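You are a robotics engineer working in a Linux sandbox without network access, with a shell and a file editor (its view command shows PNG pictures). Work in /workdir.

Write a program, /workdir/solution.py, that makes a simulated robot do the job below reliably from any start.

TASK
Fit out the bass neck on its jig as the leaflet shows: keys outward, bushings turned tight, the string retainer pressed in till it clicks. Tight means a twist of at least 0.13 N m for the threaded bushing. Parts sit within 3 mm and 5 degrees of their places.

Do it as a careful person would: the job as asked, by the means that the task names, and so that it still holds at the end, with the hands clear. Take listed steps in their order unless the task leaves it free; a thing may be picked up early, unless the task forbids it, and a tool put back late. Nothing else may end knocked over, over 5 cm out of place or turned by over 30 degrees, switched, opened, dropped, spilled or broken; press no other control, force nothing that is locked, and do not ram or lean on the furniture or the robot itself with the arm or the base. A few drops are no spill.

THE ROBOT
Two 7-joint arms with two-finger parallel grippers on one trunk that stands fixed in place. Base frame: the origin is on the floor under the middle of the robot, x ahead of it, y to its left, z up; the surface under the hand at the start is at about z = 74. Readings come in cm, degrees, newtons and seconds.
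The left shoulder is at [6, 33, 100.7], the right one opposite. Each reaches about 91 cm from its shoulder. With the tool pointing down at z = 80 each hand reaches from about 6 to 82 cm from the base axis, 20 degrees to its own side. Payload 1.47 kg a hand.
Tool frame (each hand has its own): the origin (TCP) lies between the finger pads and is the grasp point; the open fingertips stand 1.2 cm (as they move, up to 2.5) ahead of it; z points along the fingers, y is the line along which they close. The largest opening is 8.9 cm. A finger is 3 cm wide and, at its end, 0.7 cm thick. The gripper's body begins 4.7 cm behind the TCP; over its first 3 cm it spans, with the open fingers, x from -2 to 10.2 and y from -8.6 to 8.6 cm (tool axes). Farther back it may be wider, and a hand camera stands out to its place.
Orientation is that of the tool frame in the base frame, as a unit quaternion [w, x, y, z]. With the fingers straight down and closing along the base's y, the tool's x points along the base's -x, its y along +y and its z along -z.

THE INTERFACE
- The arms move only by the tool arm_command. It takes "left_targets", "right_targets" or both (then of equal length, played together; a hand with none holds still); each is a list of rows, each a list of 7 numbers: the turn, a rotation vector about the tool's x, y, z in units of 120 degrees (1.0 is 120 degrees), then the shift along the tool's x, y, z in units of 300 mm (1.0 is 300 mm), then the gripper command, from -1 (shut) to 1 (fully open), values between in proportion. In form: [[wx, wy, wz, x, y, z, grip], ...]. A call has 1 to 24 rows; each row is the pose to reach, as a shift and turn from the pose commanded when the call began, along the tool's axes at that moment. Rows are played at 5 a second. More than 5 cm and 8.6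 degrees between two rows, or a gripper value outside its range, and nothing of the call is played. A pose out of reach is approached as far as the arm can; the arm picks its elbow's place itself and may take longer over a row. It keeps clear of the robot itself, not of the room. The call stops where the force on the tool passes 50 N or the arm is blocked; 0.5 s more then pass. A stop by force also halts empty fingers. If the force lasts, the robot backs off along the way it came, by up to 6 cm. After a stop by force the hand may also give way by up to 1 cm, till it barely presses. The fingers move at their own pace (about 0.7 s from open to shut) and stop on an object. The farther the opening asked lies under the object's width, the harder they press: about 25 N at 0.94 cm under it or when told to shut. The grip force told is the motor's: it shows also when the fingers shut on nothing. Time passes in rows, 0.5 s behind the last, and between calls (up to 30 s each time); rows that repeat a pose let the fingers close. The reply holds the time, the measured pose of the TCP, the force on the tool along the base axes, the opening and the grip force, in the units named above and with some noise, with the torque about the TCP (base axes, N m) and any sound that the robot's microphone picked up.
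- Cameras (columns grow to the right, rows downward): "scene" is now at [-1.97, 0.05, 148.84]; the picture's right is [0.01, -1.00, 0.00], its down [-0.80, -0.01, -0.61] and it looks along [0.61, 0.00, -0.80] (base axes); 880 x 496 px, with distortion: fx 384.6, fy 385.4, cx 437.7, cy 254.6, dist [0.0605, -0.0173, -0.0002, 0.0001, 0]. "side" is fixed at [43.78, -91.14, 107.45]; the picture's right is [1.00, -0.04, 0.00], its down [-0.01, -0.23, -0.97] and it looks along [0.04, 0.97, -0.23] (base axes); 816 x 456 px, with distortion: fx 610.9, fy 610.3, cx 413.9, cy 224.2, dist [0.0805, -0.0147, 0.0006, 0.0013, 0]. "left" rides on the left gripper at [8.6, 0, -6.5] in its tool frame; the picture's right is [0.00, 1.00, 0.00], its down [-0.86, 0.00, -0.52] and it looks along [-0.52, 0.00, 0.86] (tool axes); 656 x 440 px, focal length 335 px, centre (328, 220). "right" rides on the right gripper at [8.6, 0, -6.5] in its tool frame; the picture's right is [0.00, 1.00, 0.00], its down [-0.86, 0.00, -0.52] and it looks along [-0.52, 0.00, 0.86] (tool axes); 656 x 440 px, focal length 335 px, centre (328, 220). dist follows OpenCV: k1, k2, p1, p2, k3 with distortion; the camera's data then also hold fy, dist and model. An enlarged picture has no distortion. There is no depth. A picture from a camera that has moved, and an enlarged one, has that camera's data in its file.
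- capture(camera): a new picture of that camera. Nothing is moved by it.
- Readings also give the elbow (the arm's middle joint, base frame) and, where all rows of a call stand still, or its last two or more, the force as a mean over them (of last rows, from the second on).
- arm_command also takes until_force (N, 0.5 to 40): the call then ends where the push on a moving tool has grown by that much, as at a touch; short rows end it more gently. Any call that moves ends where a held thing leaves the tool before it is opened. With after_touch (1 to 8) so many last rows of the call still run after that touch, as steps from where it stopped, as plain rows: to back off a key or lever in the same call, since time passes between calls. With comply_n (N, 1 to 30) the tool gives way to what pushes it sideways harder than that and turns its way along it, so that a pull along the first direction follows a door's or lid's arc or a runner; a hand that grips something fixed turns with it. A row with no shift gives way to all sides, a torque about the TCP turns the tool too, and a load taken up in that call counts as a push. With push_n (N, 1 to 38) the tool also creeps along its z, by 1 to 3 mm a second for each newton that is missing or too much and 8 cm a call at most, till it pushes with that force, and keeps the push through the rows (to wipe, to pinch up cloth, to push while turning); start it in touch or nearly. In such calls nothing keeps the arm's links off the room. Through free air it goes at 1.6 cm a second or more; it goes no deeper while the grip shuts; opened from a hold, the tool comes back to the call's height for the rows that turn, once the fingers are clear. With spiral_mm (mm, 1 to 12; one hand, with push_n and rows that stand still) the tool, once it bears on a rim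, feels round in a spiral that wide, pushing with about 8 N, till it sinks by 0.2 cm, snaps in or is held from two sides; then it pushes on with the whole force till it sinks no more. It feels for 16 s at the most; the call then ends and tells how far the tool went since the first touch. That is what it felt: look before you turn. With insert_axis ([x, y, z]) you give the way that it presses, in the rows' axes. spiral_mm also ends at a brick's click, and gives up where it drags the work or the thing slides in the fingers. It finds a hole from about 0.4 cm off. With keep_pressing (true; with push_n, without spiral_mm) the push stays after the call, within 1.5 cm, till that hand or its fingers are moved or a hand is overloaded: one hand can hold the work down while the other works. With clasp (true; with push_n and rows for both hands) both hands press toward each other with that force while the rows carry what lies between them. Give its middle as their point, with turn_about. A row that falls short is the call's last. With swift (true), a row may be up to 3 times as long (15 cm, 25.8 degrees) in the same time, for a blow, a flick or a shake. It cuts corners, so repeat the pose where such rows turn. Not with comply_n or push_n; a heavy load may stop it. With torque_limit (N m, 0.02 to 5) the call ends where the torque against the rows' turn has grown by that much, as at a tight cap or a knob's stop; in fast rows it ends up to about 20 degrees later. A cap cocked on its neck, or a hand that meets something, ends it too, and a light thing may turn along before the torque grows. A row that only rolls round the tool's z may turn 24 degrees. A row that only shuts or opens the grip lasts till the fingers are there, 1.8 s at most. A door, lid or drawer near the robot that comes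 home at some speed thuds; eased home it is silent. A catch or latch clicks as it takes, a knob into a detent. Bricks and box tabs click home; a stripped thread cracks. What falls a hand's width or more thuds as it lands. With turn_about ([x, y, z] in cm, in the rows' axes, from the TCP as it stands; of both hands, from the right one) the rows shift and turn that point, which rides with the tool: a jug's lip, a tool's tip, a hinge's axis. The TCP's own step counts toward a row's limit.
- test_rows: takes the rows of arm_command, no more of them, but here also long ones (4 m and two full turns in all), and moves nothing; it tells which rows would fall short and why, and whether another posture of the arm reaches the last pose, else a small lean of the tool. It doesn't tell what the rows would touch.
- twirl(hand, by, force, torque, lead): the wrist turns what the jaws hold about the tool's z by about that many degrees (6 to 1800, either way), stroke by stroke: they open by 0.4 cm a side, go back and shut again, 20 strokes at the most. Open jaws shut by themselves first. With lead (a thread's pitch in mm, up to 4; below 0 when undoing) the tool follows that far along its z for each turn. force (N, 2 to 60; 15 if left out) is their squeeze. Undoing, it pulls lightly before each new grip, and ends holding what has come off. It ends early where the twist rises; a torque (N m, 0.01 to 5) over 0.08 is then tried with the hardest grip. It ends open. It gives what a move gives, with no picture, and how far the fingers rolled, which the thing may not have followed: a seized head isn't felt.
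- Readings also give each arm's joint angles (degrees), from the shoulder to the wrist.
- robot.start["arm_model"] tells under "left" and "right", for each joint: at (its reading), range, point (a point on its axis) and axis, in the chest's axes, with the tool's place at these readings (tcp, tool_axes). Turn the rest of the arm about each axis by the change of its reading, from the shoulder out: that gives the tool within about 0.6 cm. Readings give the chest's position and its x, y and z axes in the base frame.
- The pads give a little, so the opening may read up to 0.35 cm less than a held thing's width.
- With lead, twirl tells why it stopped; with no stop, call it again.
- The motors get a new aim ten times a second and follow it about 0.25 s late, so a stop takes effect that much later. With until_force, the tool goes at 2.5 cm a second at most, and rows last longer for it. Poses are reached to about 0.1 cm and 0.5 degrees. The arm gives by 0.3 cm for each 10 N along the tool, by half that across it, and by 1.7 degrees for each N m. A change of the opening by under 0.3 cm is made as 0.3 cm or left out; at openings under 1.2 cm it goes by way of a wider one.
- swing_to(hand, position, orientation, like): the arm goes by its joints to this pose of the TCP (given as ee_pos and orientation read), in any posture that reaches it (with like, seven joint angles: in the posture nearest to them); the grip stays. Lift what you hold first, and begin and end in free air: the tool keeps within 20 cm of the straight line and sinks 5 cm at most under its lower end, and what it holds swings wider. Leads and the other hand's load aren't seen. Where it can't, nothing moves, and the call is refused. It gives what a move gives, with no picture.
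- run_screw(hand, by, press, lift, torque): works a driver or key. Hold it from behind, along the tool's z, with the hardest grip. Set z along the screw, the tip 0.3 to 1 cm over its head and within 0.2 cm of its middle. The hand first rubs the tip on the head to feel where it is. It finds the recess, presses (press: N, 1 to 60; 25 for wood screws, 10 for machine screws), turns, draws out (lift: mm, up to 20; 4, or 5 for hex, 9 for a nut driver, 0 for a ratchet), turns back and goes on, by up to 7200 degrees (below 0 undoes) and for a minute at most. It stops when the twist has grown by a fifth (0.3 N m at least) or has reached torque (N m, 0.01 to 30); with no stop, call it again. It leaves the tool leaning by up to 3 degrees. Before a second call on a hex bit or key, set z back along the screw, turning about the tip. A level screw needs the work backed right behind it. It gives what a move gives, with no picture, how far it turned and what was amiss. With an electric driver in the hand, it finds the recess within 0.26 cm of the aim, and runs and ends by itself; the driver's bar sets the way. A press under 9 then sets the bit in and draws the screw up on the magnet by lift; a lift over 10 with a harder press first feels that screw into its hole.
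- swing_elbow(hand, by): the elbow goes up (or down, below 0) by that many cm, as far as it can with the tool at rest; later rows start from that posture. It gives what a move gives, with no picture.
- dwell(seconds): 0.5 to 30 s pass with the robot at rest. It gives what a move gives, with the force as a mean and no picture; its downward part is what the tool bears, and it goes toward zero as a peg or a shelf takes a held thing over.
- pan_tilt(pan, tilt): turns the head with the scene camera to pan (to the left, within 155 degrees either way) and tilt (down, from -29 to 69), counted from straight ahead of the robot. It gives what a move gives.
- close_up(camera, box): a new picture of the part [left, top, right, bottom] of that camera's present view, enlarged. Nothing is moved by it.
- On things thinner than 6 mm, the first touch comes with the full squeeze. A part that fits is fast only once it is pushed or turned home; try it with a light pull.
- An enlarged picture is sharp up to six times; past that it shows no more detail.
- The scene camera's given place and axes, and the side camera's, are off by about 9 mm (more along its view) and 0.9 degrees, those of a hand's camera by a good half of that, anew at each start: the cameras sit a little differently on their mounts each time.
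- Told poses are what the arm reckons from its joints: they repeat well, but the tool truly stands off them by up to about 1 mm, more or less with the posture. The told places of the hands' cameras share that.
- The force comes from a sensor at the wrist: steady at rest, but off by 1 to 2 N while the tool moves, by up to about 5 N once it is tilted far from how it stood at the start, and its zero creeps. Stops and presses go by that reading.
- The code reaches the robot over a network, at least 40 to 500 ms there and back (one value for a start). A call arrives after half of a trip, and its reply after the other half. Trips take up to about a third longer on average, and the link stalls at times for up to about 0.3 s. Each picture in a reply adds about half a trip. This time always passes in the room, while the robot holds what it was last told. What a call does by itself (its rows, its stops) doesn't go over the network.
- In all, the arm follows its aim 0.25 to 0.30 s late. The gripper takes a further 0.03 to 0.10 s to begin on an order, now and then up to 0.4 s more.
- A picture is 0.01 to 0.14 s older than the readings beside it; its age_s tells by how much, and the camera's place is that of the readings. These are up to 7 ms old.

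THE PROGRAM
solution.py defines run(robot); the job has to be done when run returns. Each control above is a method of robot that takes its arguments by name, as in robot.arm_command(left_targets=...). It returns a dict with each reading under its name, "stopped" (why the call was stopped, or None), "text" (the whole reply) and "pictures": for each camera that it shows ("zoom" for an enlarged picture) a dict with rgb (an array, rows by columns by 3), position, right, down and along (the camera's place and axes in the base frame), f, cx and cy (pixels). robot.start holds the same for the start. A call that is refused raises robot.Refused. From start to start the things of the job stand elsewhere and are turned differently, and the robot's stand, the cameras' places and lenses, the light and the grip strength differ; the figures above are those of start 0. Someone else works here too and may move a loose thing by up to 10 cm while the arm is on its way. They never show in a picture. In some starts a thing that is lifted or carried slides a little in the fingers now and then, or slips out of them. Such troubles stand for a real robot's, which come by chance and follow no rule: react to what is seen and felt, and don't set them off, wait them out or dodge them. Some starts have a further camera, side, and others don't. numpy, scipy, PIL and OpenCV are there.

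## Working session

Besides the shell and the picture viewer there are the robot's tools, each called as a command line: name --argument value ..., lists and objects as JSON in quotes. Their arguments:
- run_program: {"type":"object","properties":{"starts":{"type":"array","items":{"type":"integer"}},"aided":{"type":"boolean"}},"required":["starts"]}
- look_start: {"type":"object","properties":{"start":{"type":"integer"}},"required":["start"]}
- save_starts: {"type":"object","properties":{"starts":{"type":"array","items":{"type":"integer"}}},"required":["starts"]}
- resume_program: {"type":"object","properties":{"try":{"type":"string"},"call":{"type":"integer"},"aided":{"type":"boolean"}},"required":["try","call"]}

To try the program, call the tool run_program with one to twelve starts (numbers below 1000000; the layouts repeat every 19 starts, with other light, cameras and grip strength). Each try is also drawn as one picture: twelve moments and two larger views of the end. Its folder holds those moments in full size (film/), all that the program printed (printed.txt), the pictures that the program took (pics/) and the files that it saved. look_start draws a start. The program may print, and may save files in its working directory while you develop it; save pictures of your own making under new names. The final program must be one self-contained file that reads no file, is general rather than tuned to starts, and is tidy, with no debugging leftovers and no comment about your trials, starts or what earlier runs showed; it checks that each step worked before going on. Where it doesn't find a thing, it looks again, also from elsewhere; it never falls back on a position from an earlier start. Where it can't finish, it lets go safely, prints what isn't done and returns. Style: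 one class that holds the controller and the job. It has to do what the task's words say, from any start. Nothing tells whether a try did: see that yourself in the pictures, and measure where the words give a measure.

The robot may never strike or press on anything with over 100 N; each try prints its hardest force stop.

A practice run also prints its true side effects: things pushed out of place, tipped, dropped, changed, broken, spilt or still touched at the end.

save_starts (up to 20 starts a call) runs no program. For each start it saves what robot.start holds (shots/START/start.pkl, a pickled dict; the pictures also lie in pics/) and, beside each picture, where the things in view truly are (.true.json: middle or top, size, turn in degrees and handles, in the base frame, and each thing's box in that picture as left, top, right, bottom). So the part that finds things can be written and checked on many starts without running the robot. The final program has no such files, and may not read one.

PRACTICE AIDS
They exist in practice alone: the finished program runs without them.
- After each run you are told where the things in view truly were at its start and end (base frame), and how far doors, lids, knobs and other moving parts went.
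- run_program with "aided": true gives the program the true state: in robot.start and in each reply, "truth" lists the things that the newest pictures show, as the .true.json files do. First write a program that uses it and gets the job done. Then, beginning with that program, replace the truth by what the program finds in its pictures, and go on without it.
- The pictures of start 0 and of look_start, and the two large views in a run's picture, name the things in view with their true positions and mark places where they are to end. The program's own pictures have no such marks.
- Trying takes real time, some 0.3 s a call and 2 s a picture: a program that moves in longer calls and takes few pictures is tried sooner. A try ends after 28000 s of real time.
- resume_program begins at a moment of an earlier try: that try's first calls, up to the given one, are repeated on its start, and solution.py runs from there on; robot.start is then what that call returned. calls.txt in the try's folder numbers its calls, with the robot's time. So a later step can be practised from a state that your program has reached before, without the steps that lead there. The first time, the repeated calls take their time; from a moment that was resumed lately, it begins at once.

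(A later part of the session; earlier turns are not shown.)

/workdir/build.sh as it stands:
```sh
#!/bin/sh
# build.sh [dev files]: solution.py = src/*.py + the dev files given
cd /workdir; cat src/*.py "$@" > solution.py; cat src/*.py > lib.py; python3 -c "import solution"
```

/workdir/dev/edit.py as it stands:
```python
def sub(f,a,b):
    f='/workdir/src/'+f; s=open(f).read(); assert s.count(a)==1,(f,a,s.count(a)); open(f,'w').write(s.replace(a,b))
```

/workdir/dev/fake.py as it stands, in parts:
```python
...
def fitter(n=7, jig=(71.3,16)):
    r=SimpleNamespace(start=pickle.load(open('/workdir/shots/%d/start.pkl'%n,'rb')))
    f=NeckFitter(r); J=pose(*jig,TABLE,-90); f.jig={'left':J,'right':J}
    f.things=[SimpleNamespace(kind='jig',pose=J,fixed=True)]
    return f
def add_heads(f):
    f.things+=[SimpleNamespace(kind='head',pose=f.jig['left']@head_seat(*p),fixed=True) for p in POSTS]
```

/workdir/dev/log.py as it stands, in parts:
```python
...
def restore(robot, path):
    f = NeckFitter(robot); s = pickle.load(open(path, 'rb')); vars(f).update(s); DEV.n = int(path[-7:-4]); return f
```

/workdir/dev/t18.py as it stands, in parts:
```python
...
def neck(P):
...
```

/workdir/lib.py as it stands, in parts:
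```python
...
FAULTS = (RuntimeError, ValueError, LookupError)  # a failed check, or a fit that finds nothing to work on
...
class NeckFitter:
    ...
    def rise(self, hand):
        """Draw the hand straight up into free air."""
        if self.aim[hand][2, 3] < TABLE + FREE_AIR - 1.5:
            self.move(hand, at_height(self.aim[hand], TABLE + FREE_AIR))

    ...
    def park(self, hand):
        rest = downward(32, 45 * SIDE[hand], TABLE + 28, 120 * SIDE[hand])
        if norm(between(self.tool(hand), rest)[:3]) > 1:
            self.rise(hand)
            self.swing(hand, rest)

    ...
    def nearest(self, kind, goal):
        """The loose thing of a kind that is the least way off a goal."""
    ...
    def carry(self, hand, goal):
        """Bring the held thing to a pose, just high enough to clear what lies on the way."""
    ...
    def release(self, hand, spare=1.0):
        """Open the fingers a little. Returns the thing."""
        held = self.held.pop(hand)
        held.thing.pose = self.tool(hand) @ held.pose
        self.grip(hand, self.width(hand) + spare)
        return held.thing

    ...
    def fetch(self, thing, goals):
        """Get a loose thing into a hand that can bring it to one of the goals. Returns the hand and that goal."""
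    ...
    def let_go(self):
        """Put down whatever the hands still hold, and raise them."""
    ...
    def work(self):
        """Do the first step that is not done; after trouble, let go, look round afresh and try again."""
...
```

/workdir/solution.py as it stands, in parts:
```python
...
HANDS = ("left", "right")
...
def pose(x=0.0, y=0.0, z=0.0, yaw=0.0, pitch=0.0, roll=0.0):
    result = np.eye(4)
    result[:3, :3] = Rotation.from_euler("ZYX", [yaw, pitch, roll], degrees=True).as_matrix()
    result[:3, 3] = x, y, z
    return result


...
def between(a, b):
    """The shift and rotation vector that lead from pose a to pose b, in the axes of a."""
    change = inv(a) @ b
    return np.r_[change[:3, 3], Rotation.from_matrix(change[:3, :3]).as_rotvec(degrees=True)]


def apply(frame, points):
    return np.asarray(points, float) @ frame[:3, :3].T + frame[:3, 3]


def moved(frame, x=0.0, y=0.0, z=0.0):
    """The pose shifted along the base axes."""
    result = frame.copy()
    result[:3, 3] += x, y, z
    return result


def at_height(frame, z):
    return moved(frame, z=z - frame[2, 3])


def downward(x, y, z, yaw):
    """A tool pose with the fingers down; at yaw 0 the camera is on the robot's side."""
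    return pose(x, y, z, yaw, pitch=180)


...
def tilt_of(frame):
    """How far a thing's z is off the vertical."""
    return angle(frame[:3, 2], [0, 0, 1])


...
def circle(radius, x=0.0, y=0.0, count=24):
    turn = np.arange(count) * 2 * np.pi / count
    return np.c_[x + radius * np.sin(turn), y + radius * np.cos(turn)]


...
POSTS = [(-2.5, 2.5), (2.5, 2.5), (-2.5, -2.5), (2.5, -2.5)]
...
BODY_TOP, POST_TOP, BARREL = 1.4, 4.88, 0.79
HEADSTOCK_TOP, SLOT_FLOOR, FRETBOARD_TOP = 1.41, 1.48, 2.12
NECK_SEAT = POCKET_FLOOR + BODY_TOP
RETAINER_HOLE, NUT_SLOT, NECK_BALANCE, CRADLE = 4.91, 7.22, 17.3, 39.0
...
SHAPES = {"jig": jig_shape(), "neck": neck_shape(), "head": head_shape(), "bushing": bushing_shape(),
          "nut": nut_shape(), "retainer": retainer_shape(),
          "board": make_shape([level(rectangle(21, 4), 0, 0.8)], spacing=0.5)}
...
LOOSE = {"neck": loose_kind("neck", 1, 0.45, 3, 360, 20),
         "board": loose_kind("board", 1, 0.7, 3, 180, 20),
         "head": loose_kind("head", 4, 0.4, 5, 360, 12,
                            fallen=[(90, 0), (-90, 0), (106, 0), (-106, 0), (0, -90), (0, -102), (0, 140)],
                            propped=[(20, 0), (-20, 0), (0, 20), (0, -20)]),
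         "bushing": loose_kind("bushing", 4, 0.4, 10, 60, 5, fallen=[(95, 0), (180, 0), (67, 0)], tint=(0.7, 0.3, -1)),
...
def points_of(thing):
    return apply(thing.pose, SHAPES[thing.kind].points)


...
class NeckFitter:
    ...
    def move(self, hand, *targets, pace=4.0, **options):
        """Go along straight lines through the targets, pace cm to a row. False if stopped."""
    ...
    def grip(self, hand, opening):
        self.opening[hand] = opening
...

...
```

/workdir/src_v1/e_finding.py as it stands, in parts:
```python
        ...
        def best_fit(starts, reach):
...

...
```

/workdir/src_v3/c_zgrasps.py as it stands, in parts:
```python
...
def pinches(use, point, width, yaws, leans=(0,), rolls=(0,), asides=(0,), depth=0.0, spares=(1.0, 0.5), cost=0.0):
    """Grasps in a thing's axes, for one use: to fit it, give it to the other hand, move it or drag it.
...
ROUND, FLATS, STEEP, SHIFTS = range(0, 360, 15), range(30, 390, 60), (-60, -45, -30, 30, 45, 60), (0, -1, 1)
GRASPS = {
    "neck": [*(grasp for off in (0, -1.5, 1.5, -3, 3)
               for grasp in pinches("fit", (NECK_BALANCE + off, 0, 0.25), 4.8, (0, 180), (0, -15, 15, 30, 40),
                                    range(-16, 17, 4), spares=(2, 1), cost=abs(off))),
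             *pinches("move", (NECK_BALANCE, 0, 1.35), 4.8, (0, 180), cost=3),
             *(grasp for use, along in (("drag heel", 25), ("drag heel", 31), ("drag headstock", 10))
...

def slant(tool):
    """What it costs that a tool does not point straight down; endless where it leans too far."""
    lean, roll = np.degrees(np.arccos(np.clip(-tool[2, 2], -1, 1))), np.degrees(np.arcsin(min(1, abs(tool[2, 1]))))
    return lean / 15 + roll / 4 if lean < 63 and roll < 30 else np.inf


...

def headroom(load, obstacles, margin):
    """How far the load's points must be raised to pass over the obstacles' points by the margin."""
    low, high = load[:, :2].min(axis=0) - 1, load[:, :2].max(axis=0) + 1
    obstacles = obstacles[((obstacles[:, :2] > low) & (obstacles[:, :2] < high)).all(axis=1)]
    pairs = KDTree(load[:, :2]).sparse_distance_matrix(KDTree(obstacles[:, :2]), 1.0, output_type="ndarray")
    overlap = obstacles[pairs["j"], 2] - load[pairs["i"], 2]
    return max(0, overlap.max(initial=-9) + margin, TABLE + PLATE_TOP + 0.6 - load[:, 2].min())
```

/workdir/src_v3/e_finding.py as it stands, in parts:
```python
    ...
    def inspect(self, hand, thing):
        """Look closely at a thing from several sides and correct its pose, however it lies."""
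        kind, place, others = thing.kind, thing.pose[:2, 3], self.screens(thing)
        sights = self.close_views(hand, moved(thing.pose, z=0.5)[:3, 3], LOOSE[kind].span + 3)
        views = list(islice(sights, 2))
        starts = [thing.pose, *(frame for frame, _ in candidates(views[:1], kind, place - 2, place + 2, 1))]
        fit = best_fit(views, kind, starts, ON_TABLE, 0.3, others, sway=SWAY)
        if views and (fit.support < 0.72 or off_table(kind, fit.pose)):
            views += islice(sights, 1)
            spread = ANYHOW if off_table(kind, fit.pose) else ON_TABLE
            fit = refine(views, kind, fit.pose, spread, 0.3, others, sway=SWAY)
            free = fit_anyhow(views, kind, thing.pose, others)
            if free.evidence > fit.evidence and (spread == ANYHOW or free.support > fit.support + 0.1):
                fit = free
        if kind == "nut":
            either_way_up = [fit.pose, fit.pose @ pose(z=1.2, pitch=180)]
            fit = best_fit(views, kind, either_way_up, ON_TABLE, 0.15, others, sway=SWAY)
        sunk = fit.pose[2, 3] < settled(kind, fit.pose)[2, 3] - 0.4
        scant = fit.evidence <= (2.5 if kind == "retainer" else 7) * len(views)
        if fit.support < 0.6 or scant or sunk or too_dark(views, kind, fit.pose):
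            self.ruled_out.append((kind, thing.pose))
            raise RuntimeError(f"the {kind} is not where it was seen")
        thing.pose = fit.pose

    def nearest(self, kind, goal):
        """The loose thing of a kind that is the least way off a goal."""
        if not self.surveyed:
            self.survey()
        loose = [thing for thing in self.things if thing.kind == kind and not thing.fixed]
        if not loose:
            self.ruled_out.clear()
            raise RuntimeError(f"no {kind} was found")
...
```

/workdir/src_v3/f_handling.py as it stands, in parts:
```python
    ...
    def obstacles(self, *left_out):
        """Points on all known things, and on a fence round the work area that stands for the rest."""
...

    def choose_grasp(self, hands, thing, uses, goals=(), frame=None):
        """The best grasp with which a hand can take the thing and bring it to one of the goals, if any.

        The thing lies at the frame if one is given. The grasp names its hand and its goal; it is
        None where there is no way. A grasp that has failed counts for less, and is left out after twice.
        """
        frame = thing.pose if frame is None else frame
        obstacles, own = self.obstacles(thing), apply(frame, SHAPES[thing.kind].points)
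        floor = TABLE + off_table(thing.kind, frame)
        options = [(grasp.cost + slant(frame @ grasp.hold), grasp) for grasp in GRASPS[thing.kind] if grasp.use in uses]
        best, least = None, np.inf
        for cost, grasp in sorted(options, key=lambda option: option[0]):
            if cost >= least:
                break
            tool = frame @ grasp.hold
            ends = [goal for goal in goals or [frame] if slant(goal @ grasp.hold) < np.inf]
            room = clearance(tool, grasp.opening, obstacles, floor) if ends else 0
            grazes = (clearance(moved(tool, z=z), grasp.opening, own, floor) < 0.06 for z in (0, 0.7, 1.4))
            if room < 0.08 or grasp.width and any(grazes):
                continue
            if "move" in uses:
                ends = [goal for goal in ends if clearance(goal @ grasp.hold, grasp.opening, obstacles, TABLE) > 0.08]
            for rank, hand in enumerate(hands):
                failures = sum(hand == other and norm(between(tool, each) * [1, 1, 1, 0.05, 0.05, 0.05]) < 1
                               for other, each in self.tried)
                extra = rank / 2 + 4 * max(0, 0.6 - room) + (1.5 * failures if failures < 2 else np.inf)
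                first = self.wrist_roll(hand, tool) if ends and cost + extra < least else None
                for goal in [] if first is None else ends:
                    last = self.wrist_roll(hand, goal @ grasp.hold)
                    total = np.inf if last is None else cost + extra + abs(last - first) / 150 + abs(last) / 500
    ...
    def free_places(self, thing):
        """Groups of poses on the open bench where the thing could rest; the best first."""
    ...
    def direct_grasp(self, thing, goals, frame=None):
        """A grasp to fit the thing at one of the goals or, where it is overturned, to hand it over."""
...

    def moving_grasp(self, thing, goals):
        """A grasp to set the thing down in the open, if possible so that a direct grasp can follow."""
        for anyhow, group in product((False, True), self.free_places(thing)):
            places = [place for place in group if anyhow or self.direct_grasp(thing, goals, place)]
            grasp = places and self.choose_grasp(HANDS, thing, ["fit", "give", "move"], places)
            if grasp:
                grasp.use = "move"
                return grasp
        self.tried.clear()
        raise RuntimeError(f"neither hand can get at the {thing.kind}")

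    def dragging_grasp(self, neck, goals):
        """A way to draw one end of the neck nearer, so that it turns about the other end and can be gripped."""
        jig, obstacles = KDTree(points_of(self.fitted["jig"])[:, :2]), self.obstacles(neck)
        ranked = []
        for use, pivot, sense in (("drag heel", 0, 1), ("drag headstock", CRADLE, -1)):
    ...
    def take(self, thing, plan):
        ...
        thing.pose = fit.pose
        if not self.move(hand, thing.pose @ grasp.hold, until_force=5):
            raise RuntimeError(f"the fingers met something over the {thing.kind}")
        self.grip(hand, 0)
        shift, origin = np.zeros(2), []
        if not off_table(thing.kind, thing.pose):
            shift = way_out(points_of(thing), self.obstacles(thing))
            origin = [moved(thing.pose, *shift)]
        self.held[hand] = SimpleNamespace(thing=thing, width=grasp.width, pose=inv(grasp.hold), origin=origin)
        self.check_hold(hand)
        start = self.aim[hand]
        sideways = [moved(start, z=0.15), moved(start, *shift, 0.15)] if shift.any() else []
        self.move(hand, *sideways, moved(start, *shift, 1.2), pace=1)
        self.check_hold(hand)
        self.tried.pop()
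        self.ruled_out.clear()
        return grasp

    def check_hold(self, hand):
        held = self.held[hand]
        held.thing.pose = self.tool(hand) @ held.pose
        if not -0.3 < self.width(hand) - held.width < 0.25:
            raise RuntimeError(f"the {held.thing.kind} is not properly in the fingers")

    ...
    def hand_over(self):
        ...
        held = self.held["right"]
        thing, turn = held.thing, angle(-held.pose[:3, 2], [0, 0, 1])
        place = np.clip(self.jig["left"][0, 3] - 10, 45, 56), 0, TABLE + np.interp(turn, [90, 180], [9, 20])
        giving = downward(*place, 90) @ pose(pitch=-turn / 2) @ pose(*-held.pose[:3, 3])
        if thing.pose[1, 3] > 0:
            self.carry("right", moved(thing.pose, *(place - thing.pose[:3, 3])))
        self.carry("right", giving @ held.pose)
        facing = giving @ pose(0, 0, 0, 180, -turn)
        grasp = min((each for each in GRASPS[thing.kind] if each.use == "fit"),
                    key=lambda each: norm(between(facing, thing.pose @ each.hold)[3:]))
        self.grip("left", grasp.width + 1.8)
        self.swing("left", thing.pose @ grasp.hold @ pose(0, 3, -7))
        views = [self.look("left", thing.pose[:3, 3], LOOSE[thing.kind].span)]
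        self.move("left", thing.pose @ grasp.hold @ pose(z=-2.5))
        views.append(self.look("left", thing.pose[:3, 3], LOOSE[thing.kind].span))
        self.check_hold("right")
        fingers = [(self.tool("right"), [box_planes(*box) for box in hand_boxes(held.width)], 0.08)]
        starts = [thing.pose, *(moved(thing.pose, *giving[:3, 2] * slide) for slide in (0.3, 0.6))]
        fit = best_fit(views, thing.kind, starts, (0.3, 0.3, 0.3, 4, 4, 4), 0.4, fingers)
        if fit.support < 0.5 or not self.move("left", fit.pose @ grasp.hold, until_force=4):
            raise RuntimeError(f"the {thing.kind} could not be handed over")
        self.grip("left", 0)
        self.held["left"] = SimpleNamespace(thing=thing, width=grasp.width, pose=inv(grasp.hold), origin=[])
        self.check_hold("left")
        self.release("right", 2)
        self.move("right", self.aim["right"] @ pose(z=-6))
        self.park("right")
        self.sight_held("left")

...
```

View /tmp/a.png

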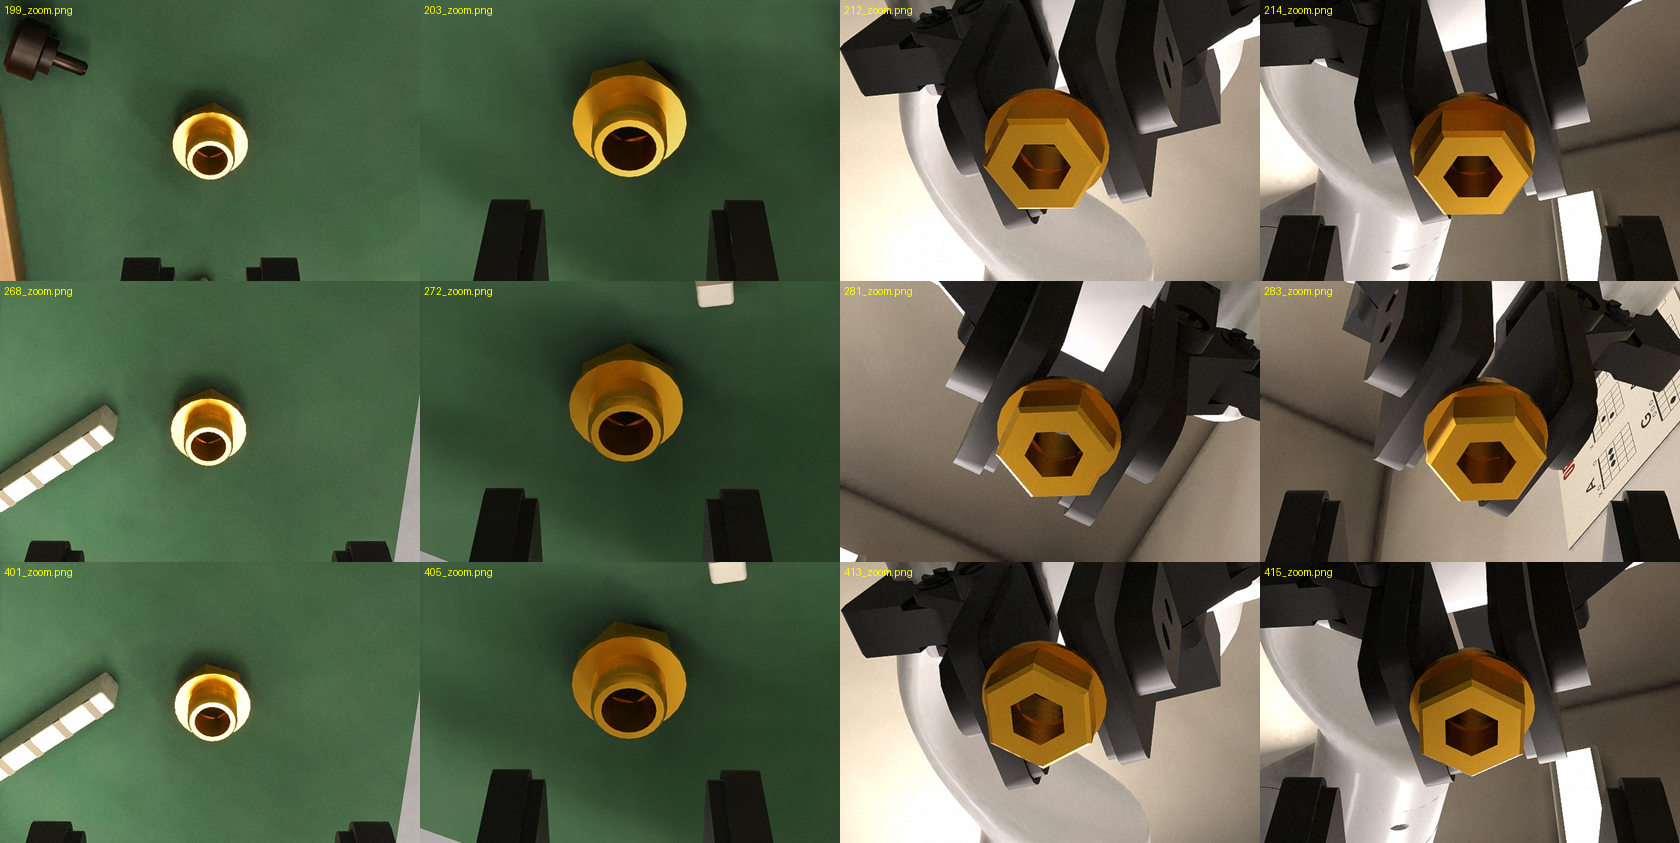

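```bash
cd /workdir; cat dev/x_drop.py; cat dev/s1.py | head -20; cat dev/edit.py; cat dev/fake.py; cat dev/t_cov.py
```

```text
# practice only: open the fingers in mid carry to test the recovery
START = int(os.getcwd().split('start')[-1]) if 'start' in os.getcwd() else 0
RNG = np.random.default_rng(START + SEED)
PLAN = {k: [n, RNG.uniform(*r)] for k, (n, r) in SCHEDULE(START).items()}
_carry, _call2 = NeckFitter.carry, NeckFitter.call
DEV.drop = None
def carry(self, hand, goal):
    k = self.held[hand].thing.kind
    if k in PLAN and sys._getframe(1).f_code.co_name not in ('put_down',):
        PLAN[k][0] -= 1
        if PLAN[k][0] == 0:
            DEV.drop = PLAN[k][1]; PLAN[k] = [AGAIN, RNG.uniform(*SCHEDULE(START)[k][1])]
    return _carry(self, hand, goal)
def call2(self, control, **a):
    if DEV.drop and control == 'arm_command':
        key = [k for k in a if k.endswith('_targets')][0]; h = key[:-8]; rows = a[key]
        k = min(len(rows) - 1, int(DEV.drop * len(rows))); DEV.drop = None
        g = 2 * (self.width(h) + 1.6) / WIDE_OPEN - 1
        rows = [r[:6] + [g if i >= k - 1 else r[6]] for i, r in enumerate(rows[:k + 1])]
        _call2(self, control, **{key: rows})
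        kind = self.held[h].thing.kind
        _call2(self, control, **{key: [[0, 0, 0, 0, 0, -0.1, g]] * 2})
        r = _call2(self, control, **{key: [[0, 0, 0, 0, 0, 0, -1]] * 2})
        self.aim[h] = self.tool(h)
        t = self.robot.capture(camera='scene').get('truth', [])
        print('   DROPPED', kind, 'at', self.tool(h)[:3, 3], [(x['name'][:6], x['centre'], x.get('yaw'), x.get('tilt')) for x in t if kind in x['name']])
        return dict(r, stopped='the held thing left the tool')
    return _call2(self, control, **a)
NeckFitter.carry, NeckFitter.call = carry, call2
_steps = NeckFitter.steps
NeckFitter.steps = lambda self: {k: v for k, v in _steps(self).items() if k not in SKIP}
if 'neck' in SKIP:
    _steps2 = NeckFitter.steps
    NeckFitter.steps = lambda self: {**_steps2(self), 'check': lambda: (self.check_seated(*(f'head {n}' for n in range(1, 5))), self.fitted['jig'])[1]}
SEED = 200
def SCHEDULE(s):
    d = dict(bushing=(2, (.5, 1)), nut=(1, (.4, 1)), retainer=(1 + s % 2, (.4, 1)))
    if s % 2: d['neck'] = (1, (.4, 1))
    return d
SKIP = ()
AGAIN = 100
def sub(f,a,b):
    f='/workdir/src/'+f; s=open(f).read(); assert s.count(a)==1,(f,a,s.count(a)); open(f,'w').write(s.replace(a,b))
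from data import *
def fitter(n=7, jig=(71.3,16)):
    r=SimpleNamespace(start=pickle.load(open('/workdir/shots/%d/start.pkl'%n,'rb')))
    f=NeckFitter(r); J=pose(*jig,TABLE,-90); f.jig={'left':J,'right':J}
    f.things=[SimpleNamespace(kind='jig',pose=J,fixed=True)]
    return f
def add_heads(f):
    f.things+=[SimpleNamespace(kind='head',pose=f.jig['left']@head_seat(*p),fixed=True) for p in POSTS]
from fake import *
import sys
kind='head'
for place in ((45,8),(52,30),(68,5)):
  for r in LOOSE[kind].restings[1:]:
    if abs(r[2,0])>.5 and r[2,0]>0: continue
    row=''; t=time.time()
    for yaw in range(0,360,45):
        f=fitter(0,(58,16)); h=SimpleNamespace(kind=kind,pose=pose(*place,0,yaw)@r,fixed=False); f.things.append(h)
        goals=[f.jig['left']@head_seat(2.5,2.5)]; s=''
        for k in range(4):
            if f.direct_grasp(h,goals): break
            try: g=f.moving_grasp(h,goals)
            except RuntimeError: s+='X'; break
            s+={.9:'p',2.96:'b',.5:'k'}[g.width]+'%.0f'%tilt_of(g.goal); h.pose=g.goal
        row+='%-14s'%s
    print(place,'%4.0f'%tilt_of(r),'x' if abs(r[2,0])>.5 else 'y',row,'%.0fs'%(time.time()-t),flush=True)
```

```bash
cd /workdir/dev; cat > e.py <<'E'
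from edit import sub
sub('c_zgrasps.py','''def slant(tool):''','''def rough_grasps(thing):
    """For a small thing in a tight place: ways to nip it across its outline as it lies, or to rake it by its top."""
    points, asides = points_of(thing), (0, -0.6, 0.6, -1.2, 1.2)
    middle = points.mean(axis=0)
    grasps = pinches("rake", (*middle[:2], points[:, 2].max()), 0, ROUND, asides=asides, spares=[0])
    for yaw, depth in product(ROUND, (0.5, 0.25)):
        line = downward(0, 0, 0, yaw)[:3, 1]
        across = (points - middle) @ line
        grasps += pinches("nip", middle + line * (across.min() + across.max()) / 2, np.ptp(across), [yaw],
                          (0, -30, 30), [0], asides, depth, (0.8, 0.4), -4 * depth)
    for grasp in grasps:
        grasp.hold = inv(thing.pose) @ grasp.hold
    return grasps


def slant(tool):''')
sub('c_zgrasps.py','''def headroom(load''','''def open_ways(points, obstacles):
    """Level shifts that lead a thing's points away from the obstacles' points beside it, the best first."""
    beside = (obstacles[:, 2] > points[:, 2].min() + 0.2) & (obstacles[:, 2] < points[:, 2].max() + 0.4)
    tree, middle = KDTree(obstacles[beside, :2]), points[:, :2].mean(axis=0)
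    return sorted(circle(3.5), key=lambda shift: -tree.query(middle + np.linspace(shift / 4, shift, 8))[0].min())


def headroom(load''')
sub('e_finding.py' if 'def choose_grasp' in open('/workdir/src/e_finding.py').read() else 'f_handling.py','''        options = [(grasp.cost + slant(frame @ grasp.hold), grasp) for grasp in GRASPS[thing.kind] if grasp.use in uses]
''','''        rough = "nip" in uses or "rake" in uses
        options = [(grasp.cost + slant(frame @ grasp.hold), grasp)
                   for grasp in (rough_grasps(thing) if rough else GRASPS[thing.kind]) if grasp.use in uses]
''')
sub('f_handling.py','''            if "move" in uses:
''','''            if rough or "move" in uses:
''')
sub('f_handling.py','''                grasp.use = "move"
                return grasp
        self.tried.clear()
''','''                grasp.use = "move"
                return grasp
        if thing.kind != "neck":
            raked = [moved(thing.pose, *shift) for shift in open_ways(points_of(thing), self.obstacles(thing))[:2]]
            for use, places in (("nip", sum(self.free_places(thing)[-3:], [])), ("rake", raked)):
                if grasp := places and self.choose_grasp(HANDS, thing, [use], places):
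                    return grasp
        self.tried.clear()
''')
sub('f_handling.py','''        thing.pose = fit.pose
        if not self.move(hand, thing.pose @ grasp.hold, until_force=5):
            raise RuntimeError(f"the fingers met something over the {thing.kind}")
        self.grip(hand, 0)
''','''        thing.pose = fit.pose
        if grasp.use == "rake":
            self.rake(hand, thing.pose @ grasp.hold, grasp.goal @ grasp.hold)
            raise RuntimeError(f"the {thing.kind} could not be gripped and was raked out")
        if not self.move(hand, thing.pose @ grasp.hold, until_force=5):
            raise RuntimeError(f"the fingers met something over the {thing.kind}")
        width = self.grip(hand, 0)
        width = max(width, 0.6) if grasp.use == "nip" else grasp.width
''')
sub('f_handling.py','''SimpleNamespace(thing=thing, width=grasp.width, pose=inv(grasp.hold), origin=origin)''','''SimpleNamespace(thing=thing, width=width, pose=inv(grasp.hold), origin=origin)''')
sub('f_handling.py','''    def check_hold(self, hand):''','''    def rake(self, hand, start, end):
        """Set the shut fingertips lightly on a thing and draw them level from one tool pose to another."""
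        self.move(hand, moved(start, z=0.6))
        self.move(hand, moved(start, z=-0.5), pace=0.1, until_force=3)
        self.move(hand, at_height(end, self.aim[hand][2, 3]), pace=0.25, until_force=10)

    def check_hold(self, hand):''')
# hand-over: unknown spin
sub('f_handling.py','''        grasp = min((each for each in GRASPS[thing.kind] if each.use == "fit"),
                    key=lambda each: norm(between(facing, thing.pose @ each.hold)[3:]))
        self.grip''','''
        def facing_grasp():
            return min((each for each in GRASPS[thing.kind] if each.use == "fit"),
                       key=lambda each: norm(between(facing, thing.pose @ each.hold)[3:]))

        grasp = facing_grasp()
        self.grip''')
sub('f_handling.py','''        starts = [thing.pose, *(moved(thing.pose, *giving[:3, 2] * slide) for slide in (0.3, 0.6))]
        fit = best_fit(views, thing.kind, starts, (0.3, 0.3, 0.3, 4, 4, 4), 0.4, fingers)
        if fit.support < 0.5 or not self.move("left", fit.pose @ grasp.hold, until_force=4):
''','''        starts = [moved(thing.pose, *giving[:3, 2] * slide) @ pose(yaw=spin) for slide in (0, 0.3, 0.6)
                  for spin in (range(-24, 36, 12) if thing.kind == "bushing" else [0])]
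        fit = best_fit(views, thing.kind, starts, (0.3, 0.3, 0.3, 4, 4, 4), 0.4, fingers)
        thing.pose = fit.pose
        grasp = facing_grasp()
        if fit.support < 0.5 or not self.move("left", fit.pose @ grasp.hold, until_force=4):
''')
E
python3 e.py; cd ..; ./build.sh; awk 'length>120' solution.py
cat > dev/t_tight.py <<'E'
from fake import *
import sys
from multiprocessing import Pool
kind=sys.argv[1]; jig=(float(sys.argv[2]),16); seed=int(sys.argv[3])
def scene():
    f=fitter(0,jig); add_heads(f); J=f.jig['left']
    f.things.append(SimpleNamespace(kind='neck',pose=J@pose(z=NECK_SEAT),fixed=True))
    for p in POSTS[:4 if kind!='bushing' else 2]: f.things.append(SimpleNamespace(kind='bushing',pose=J@pose(*p,NECK_SEAT+HEADSTOCK_TOP-BARREL,4),fixed=True))
    return f,J
def collides(f,pts):
    for t in f.things:
        loc=apply(inv(t.pose),pts)
        for pl in SHAPES[t.kind].planes:
            if ((loc@pl[:,:3].T+pl[:,3]).max(axis=1)<-0.03).any(): return True
    return False
def one(i):
    rng=np.random.default_rng(i+seed); f,J=scene(); zone=['plank','keys','top','ledge'][i%4]
    for _ in range(9999):
        r=LOOSE[kind].restings[rng.integers(len(LOOSE[kind].restings))]
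        if zone=='plank': a,c,z=rng.uniform(6,14),-rng.uniform(4.3,5.8),0
        if zone=='keys': a,c,z=rng.uniform(-6,6),-rng.uniform(5,9),0
        if zone=='top': a,c,z=rng.uniform(-5.5,5.8),rng.uniform(-3.3,3.3),NECK_SEAT+HEADSTOCK_TOP
        if zone=='ledge': a,c,z=rng.uniform(7,14),-rng.uniform(2.4,3.5),1.2
        p=apply(J,[a,c,0]); T=pose(p[0],p[1],z,rng.uniform(0,360))@r
        h=SimpleNamespace(kind=kind,pose=T,fixed=False)
        if not collides(f,points_of(h)): break
    else: return zone,'none',0,0,0,0
    f.things.append(h); t=time.time()
    goals=[J@pose(RETAINER_HOLE,0,NECK_SEAT+2.1,y) for y in range(0,360,60)]
    try: g=f.direct_grasp(h,goals) or f.moving_grasp(h,goals); u=g.use
    except RuntimeError: u='X'
    return zone,u,round(a,1),round(c,1),round(tilt_of(T)),round(time.time()-t)
if __name__=='__main__':
    R=Pool(4).map(one,range(int(sys.argv[4])),1)
    for z in ['plank','keys','top','ledge']:
        print(z,dict(Counter(r[1] for r in R if r[0]==z)),[r[2:5] for r in R if r[0]==z and r[1]=='X'],'tmax',max(r[5] for r in R if r[0]==z))
E
nproc; cd dev; time OMP_NUM_THREADS=1 python3 t_tight.py retainer 56.3 0 80
```

```text
2
plank {'give': 11, 'move': 4, 'nip': 5} [] tmax 26
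keys {'rake': 3, 'nip': 6, 'X': 9, 'give': 2} [(-4.1, -7.2, 62), (0.1, -7.1, 62), (-2.2, -6.8, 62), (3.2, -5.5, 180), (1.1, -6.6, 90), (2.6, -6.3, 62), (0.2, -6.5, 90), (-2.4, -6.1, 62), (0.6, -6.0, 90)] tmax 52
top {'move': 11, 'give': 6, 'nip': 3} [] tmax 28
ledge {'nip': 7, 'move': 4, 'X': 5, 'give': 3, 'rake': 1} [(9.2, -2.5, 90), (10.8, -2.5, 62), (7.3, -2.4, 180), (12.8, -2.5, 62), (13.9, -2.6, 180)] tmax 52
real	5m6.350s
user	8m55.450s
sys	1m1.978s
```

```bash
cd /workdir; diff <(cat src_v3/*.py) <(cat src/*.py) | head -120; ls runs | tail -3; ls runs/034_start40/state*.pkl
```

```text
662a663,677
> def rough_grasps(thing):
>     """For a small thing in a tight place: ways to nip it across its outline as it lies, or to rake it by its top."""
>     points, asides = points_of(thing), (0, -0.6, 0.6, -1.2, 1.2)
>     middle = points.mean(axis=0)
>     grasps = pinches("rake", (*middle[:2], points[:, 2].max()), 0, ROUND, asides=asides, spares=[0])
>     for yaw, depth in product(ROUND, (0.5, 0.25)):
>         line = downward(0, 0, 0, yaw)[:3, 1]
>         across = (points - middle) @ line
>         grasps += pinches("nip", middle + line * (across.min() + across.max()) / 2, np.ptp(across), [yaw],
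>                           (0, -30, 30), [0], asides, depth, (0.8, 0.4), -4 * depth)
>     for grasp in grasps:
>         grasp.hold = inv(thing.pose) @ grasp.hold
>     return grasps
> 
> 
688a704,710
> def open_ways(points, obstacles):
>     """Level shifts that lead a thing's points away from the obstacles' points beside it, the best first."""
>     beside = (obstacles[:, 2] > points[:, 2].min() + 0.2) & (obstacles[:, 2] < points[:, 2].max() + 0.4)
>     tree, middle = KDTree(obstacles[beside, :2]), points[:, :2].mean(axis=0)
>     return sorted(circle(3.5), key=lambda shift: -tree.query(middle + np.linspace(shift / 4, shift, 8))[0].min())
> 
> 
1042c1064,1066
<         options = [(grasp.cost + slant(frame @ grasp.hold), grasp) for grasp in GRASPS[thing.kind] if grasp.use in uses]
---
>         rough = "nip" in uses or "rake" in uses
>         options = [(grasp.cost + slant(frame @ grasp.hold), grasp)
>                    for grasp in (rough_grasps(thing) if rough else GRASPS[thing.kind]) if grasp.use in uses]
1053c1077
<             if "move" in uses:
---
>             if rough or "move" in uses:
1102a1127,1131
>         if thing.kind != "neck":
>             raked = [moved(thing.pose, *shift) for shift in open_ways(points_of(thing), self.obstacles(thing))[:2]]
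>             for use, places in (("nip", sum(self.free_places(thing)[-3:], [])), ("rake", raked)):
>                 if grasp := places and self.choose_grasp(HANDS, thing, [use], places):
>                     return grasp
1141a1171,1173
>         if grasp.use == "rake":
>             self.rake(hand, thing.pose @ grasp.hold, grasp.goal @ grasp.hold)
>             raise RuntimeError(f"the {thing.kind} could not be gripped and was raked out")
1144c1176,1177
<         self.grip(hand, 0)
---
>         width = self.grip(hand, 0)
>         width = max(width, 0.6) if grasp.use == "nip" else grasp.width
1149c1182
<         self.held[hand] = SimpleNamespace(thing=thing, width=grasp.width, pose=inv(grasp.hold), origin=origin)
---
>         self.held[hand] = SimpleNamespace(thing=thing, width=width, pose=inv(grasp.hold), origin=origin)
1158a1192,1197
>     def rake(self, hand, start, end):
>         """Set the shut fingertips lightly on a thing and draw them level from one tool pose to another."""
>         self.move(hand, moved(start, z=0.6))
>         self.move(hand, moved(start, z=-0.5), pace=0.1, until_force=3)
>         self.move(hand, at_height(end, self.aim[hand][2, 3]), pace=0.25, until_force=10)
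> 
1317,1318c1356,1361
<         grasp = min((each for each in GRASPS[thing.kind] if each.use == "fit"),
<                     key=lambda each: norm(between(facing, thing.pose @ each.hold)[3:]))
---
> 
>         def facing_grasp():
>             return min((each for each in GRASPS[thing.kind] if each.use == "fit"),
>                        key=lambda each: norm(between(facing, thing.pose @ each.hold)[3:]))
> 
>         grasp = facing_grasp()
1326c1369,1370
<         starts = [thing.pose, *(moved(thing.pose, *giving[:3, 2] * slide) for slide in (0.3, 0.6))]
---
>         starts = [moved(thing.pose, *giving[:3, 2] * slide) @ pose(yaw=spin) for slide in (0, 0.3, 0.6)
>                   for spin in (range(-24, 36, 12) if thing.kind == "bushing" else [0])]
1327a1372,1373
>         thing.pose = fit.pose
>         grasp = facing_grasp()
038_start73
038_start74
039_start69
runs/034_start40/state000.pkl
runs/034_start40/state024.pkl
runs/034_start40/state052.pkl
runs/034_start40/state068.pkl
runs/034_start40/state092.pkl
runs/034_start40/state128.pkl
runs/034_start40/state167.pkl
runs/034_start40/state183.pkl
runs/034_start40/state195.pkl
runs/034_start40/state213.pkl
runs/034_start40/state228.pkl
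runs/034_start40/state244.pkl
runs/034_start40/state262.pkl
runs/034_start40/state278.pkl
runs/034_start40/state293.pkl
runs/034_start40/state314.pkl
```

```bash
cd /workdir; cat dev/x_nut.py dev/x_par.py; grep -n "== fit_retainer" runs/034_start40/log.txt
cat > dev/x_place.py <<'E'
# practice only: let the retainer fall at chosen spots and test the recovery
def truth_of(f, kind):
    t = f.robot.capture(camera='scene').get('truth', [])
    J = f.jig['left']
    return [(apply(inv(J), x['centre']).round(1).tolist(), x.get('yaw')) for x in t if kind in x['name']]
def get(f, kind, goals, n=6):
    for i in range(n):
        try:
            th = f.nearest(kind, goals[0]); return th, f.fetch(th, goals)
        except FAULTS as e:
            print(f'{kind}: {e}', truth_of(f, kind)); f.surveyed = False
            with suppress(*FAULTS): f.let_go()
    raise SystemExit('STUCK')
def dev_run(robot):
    f = restore(robot, STATE); J = f.jig['left']; neck = f.fitted['neck']
    goals = [neck.pose @ pose(RETAINER_HOLE, 0, HEADSTOCK_TOP + 0.7, turn) for turn in ROUND]
    try:
        for a, c, z in SPOTS:
            th, (hand, goal) = get(f, 'retainer', goals)
            f.carry('left', moved(goal, *(apply(J, [a, c, z]) - goal[:3, 3])))
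            f.release('left', 1.5); f.rise('left'); f.park('left')
            print('DROP', (a, c, z), truth_of(f, 'retainer')); f.surveyed = False
        f.work()
    except SystemExit as e: print(e)
E
cat > dev/x_par.py <<'E'
STATE = '/workdir/runs/034_start40/state314.pkl'
SPOTS = [(10, -4.9, 3.5), (8, -4.8, 3.5), (11, -4.6, 3.5), (7.2, -5.0, 3.5), (0, 0, 7.5), (12, -3.6, 6), (0, -7, 4.5)]
E
./build.sh dev/log.py dev/x_place.py dev/x_par.py
```

```text
def dev_run(robot):
    f = restore(robot, STATE)
    _ins = f.insert
    def ins(hand, goal, *a, **k): return _ins(hand, goal @ pose(y=OFF), *a, **k) if f.held[hand].thing.kind == 'nut' else _ins(hand, goal, *a, **k)
    f.insert = ins
    f.work()
STATE='/workdir/runs/034_start40/state293.pkl'; OFF=0.4
418:== fit_retainer () call 314
```

resume_program --try "034_start40" --call 314 --aided true

```text
start 40: the program ran to its end; ended at 1887 s after 264 calls; force stops 0; side effects: none; picture: runs/040_start40/film.png
truly, at the start (base frame, cm): machine head middle [38.9, 27.5, 76.4], turned 72.0 degrees; machine head middle [38.8, 17.1, 76.4], turned -132.0 degrees; machine head middle [40.3, 37.7, 76.4], turned 179.0 degrees; machine head middle [43.9, 3.1, 76.4], turned -79.0 degrees; bass neck middle [67.3, 5.9, 75.0], turned 100.0 degrees; bone nut middle [32.2, 16.1, 74.6], turned -2.0 degrees; threaded bushing middle [32.9, -0.7, 74.8], turned 110.0 degrees; threaded bushing middle [42.8, -3.5, 75.7], turned -110.0 degrees; threaded bushing middle [36.6, -17.6, 74.8], turned -109.0 degrees; threaded bushing middle [32.0, 10.2, 74.8], turned 80.0 degrees; string retainer middle [37.2, 5.0, 74.8], turned 154.0 degrees; bushing board middle [41.6, -11.3, 74.9], turned -91.0 degrees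; power plug middle [53.7, -34.1, 74.5], turned 90.0 degrees; power lead middle [42.5, -36.2, 74.2]; power plug middle [53.7, -38.3, 74.5], turned 90.0 degrees; burnt valve middle [40.8, 64.0, 79.2], turned -90.0 degrees
truly, at the end (base frame, cm): machine head middle [55.9, 28.5, 77.6], turned 89.0 degrees; machine head middle [46.7, 28.6, 77.6], turned -91.0 degrees; machine head middle [55.9, 23.5, 77.6], turned 90.0 degrees; machine head middle [46.7, 23.6, 77.6], turned -91.0 degrees; bass neck middle [51.2, 7.8, 77.6], turned -90.0 degrees; bone nut middle [51.1, 18.8, 78.7], turned 90.0 degrees; threaded bushing middle [48.8, 28.5, 78.0], turned 125.0 degrees; threaded bushing middle [53.8, 23.5, 78.0], turned -114.0 degrees; threaded bushing middle [48.8, 23.5, 78.0], turned -114.0 degrees; threaded bushing middle [53.8, 28.5, 78.0], turned 65.0 degrees; string retainer middle [45.4, 18.2, 74.8], turned -95.0 degrees; patch lead middle [42.3, -44.7, 74.3]; bushing board middle [41.6, -11.3, 74.9], turned -91.0 degrees; power lead middle [42.5, -53.4, 74.2]; power lead middle [42.5, -36.2, 74.2]; patch plug middle [54.5, -46.9, 74.6], turned 90.0 degrees
real 633s [([9.9, -4.9, 1.0], -176.0)]|retainer: the retainer is not where it was seen [([9.9, -4.9, 1.0], -176.0)]|retainer: no retainer was found [([9.9, -4.9, 1.0], -176.0)]|retainer: the retainer is not where it was seen [([9.9, -4.9, 1.0], -176.0)]|retainer: no retainer was found [([9.9, -4.9, 1.0], -176.0)]|retainer: the retainer could not be gripped and was raked out [([7.9, -5.9, 0.8], -95.0)]|STUCK
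```

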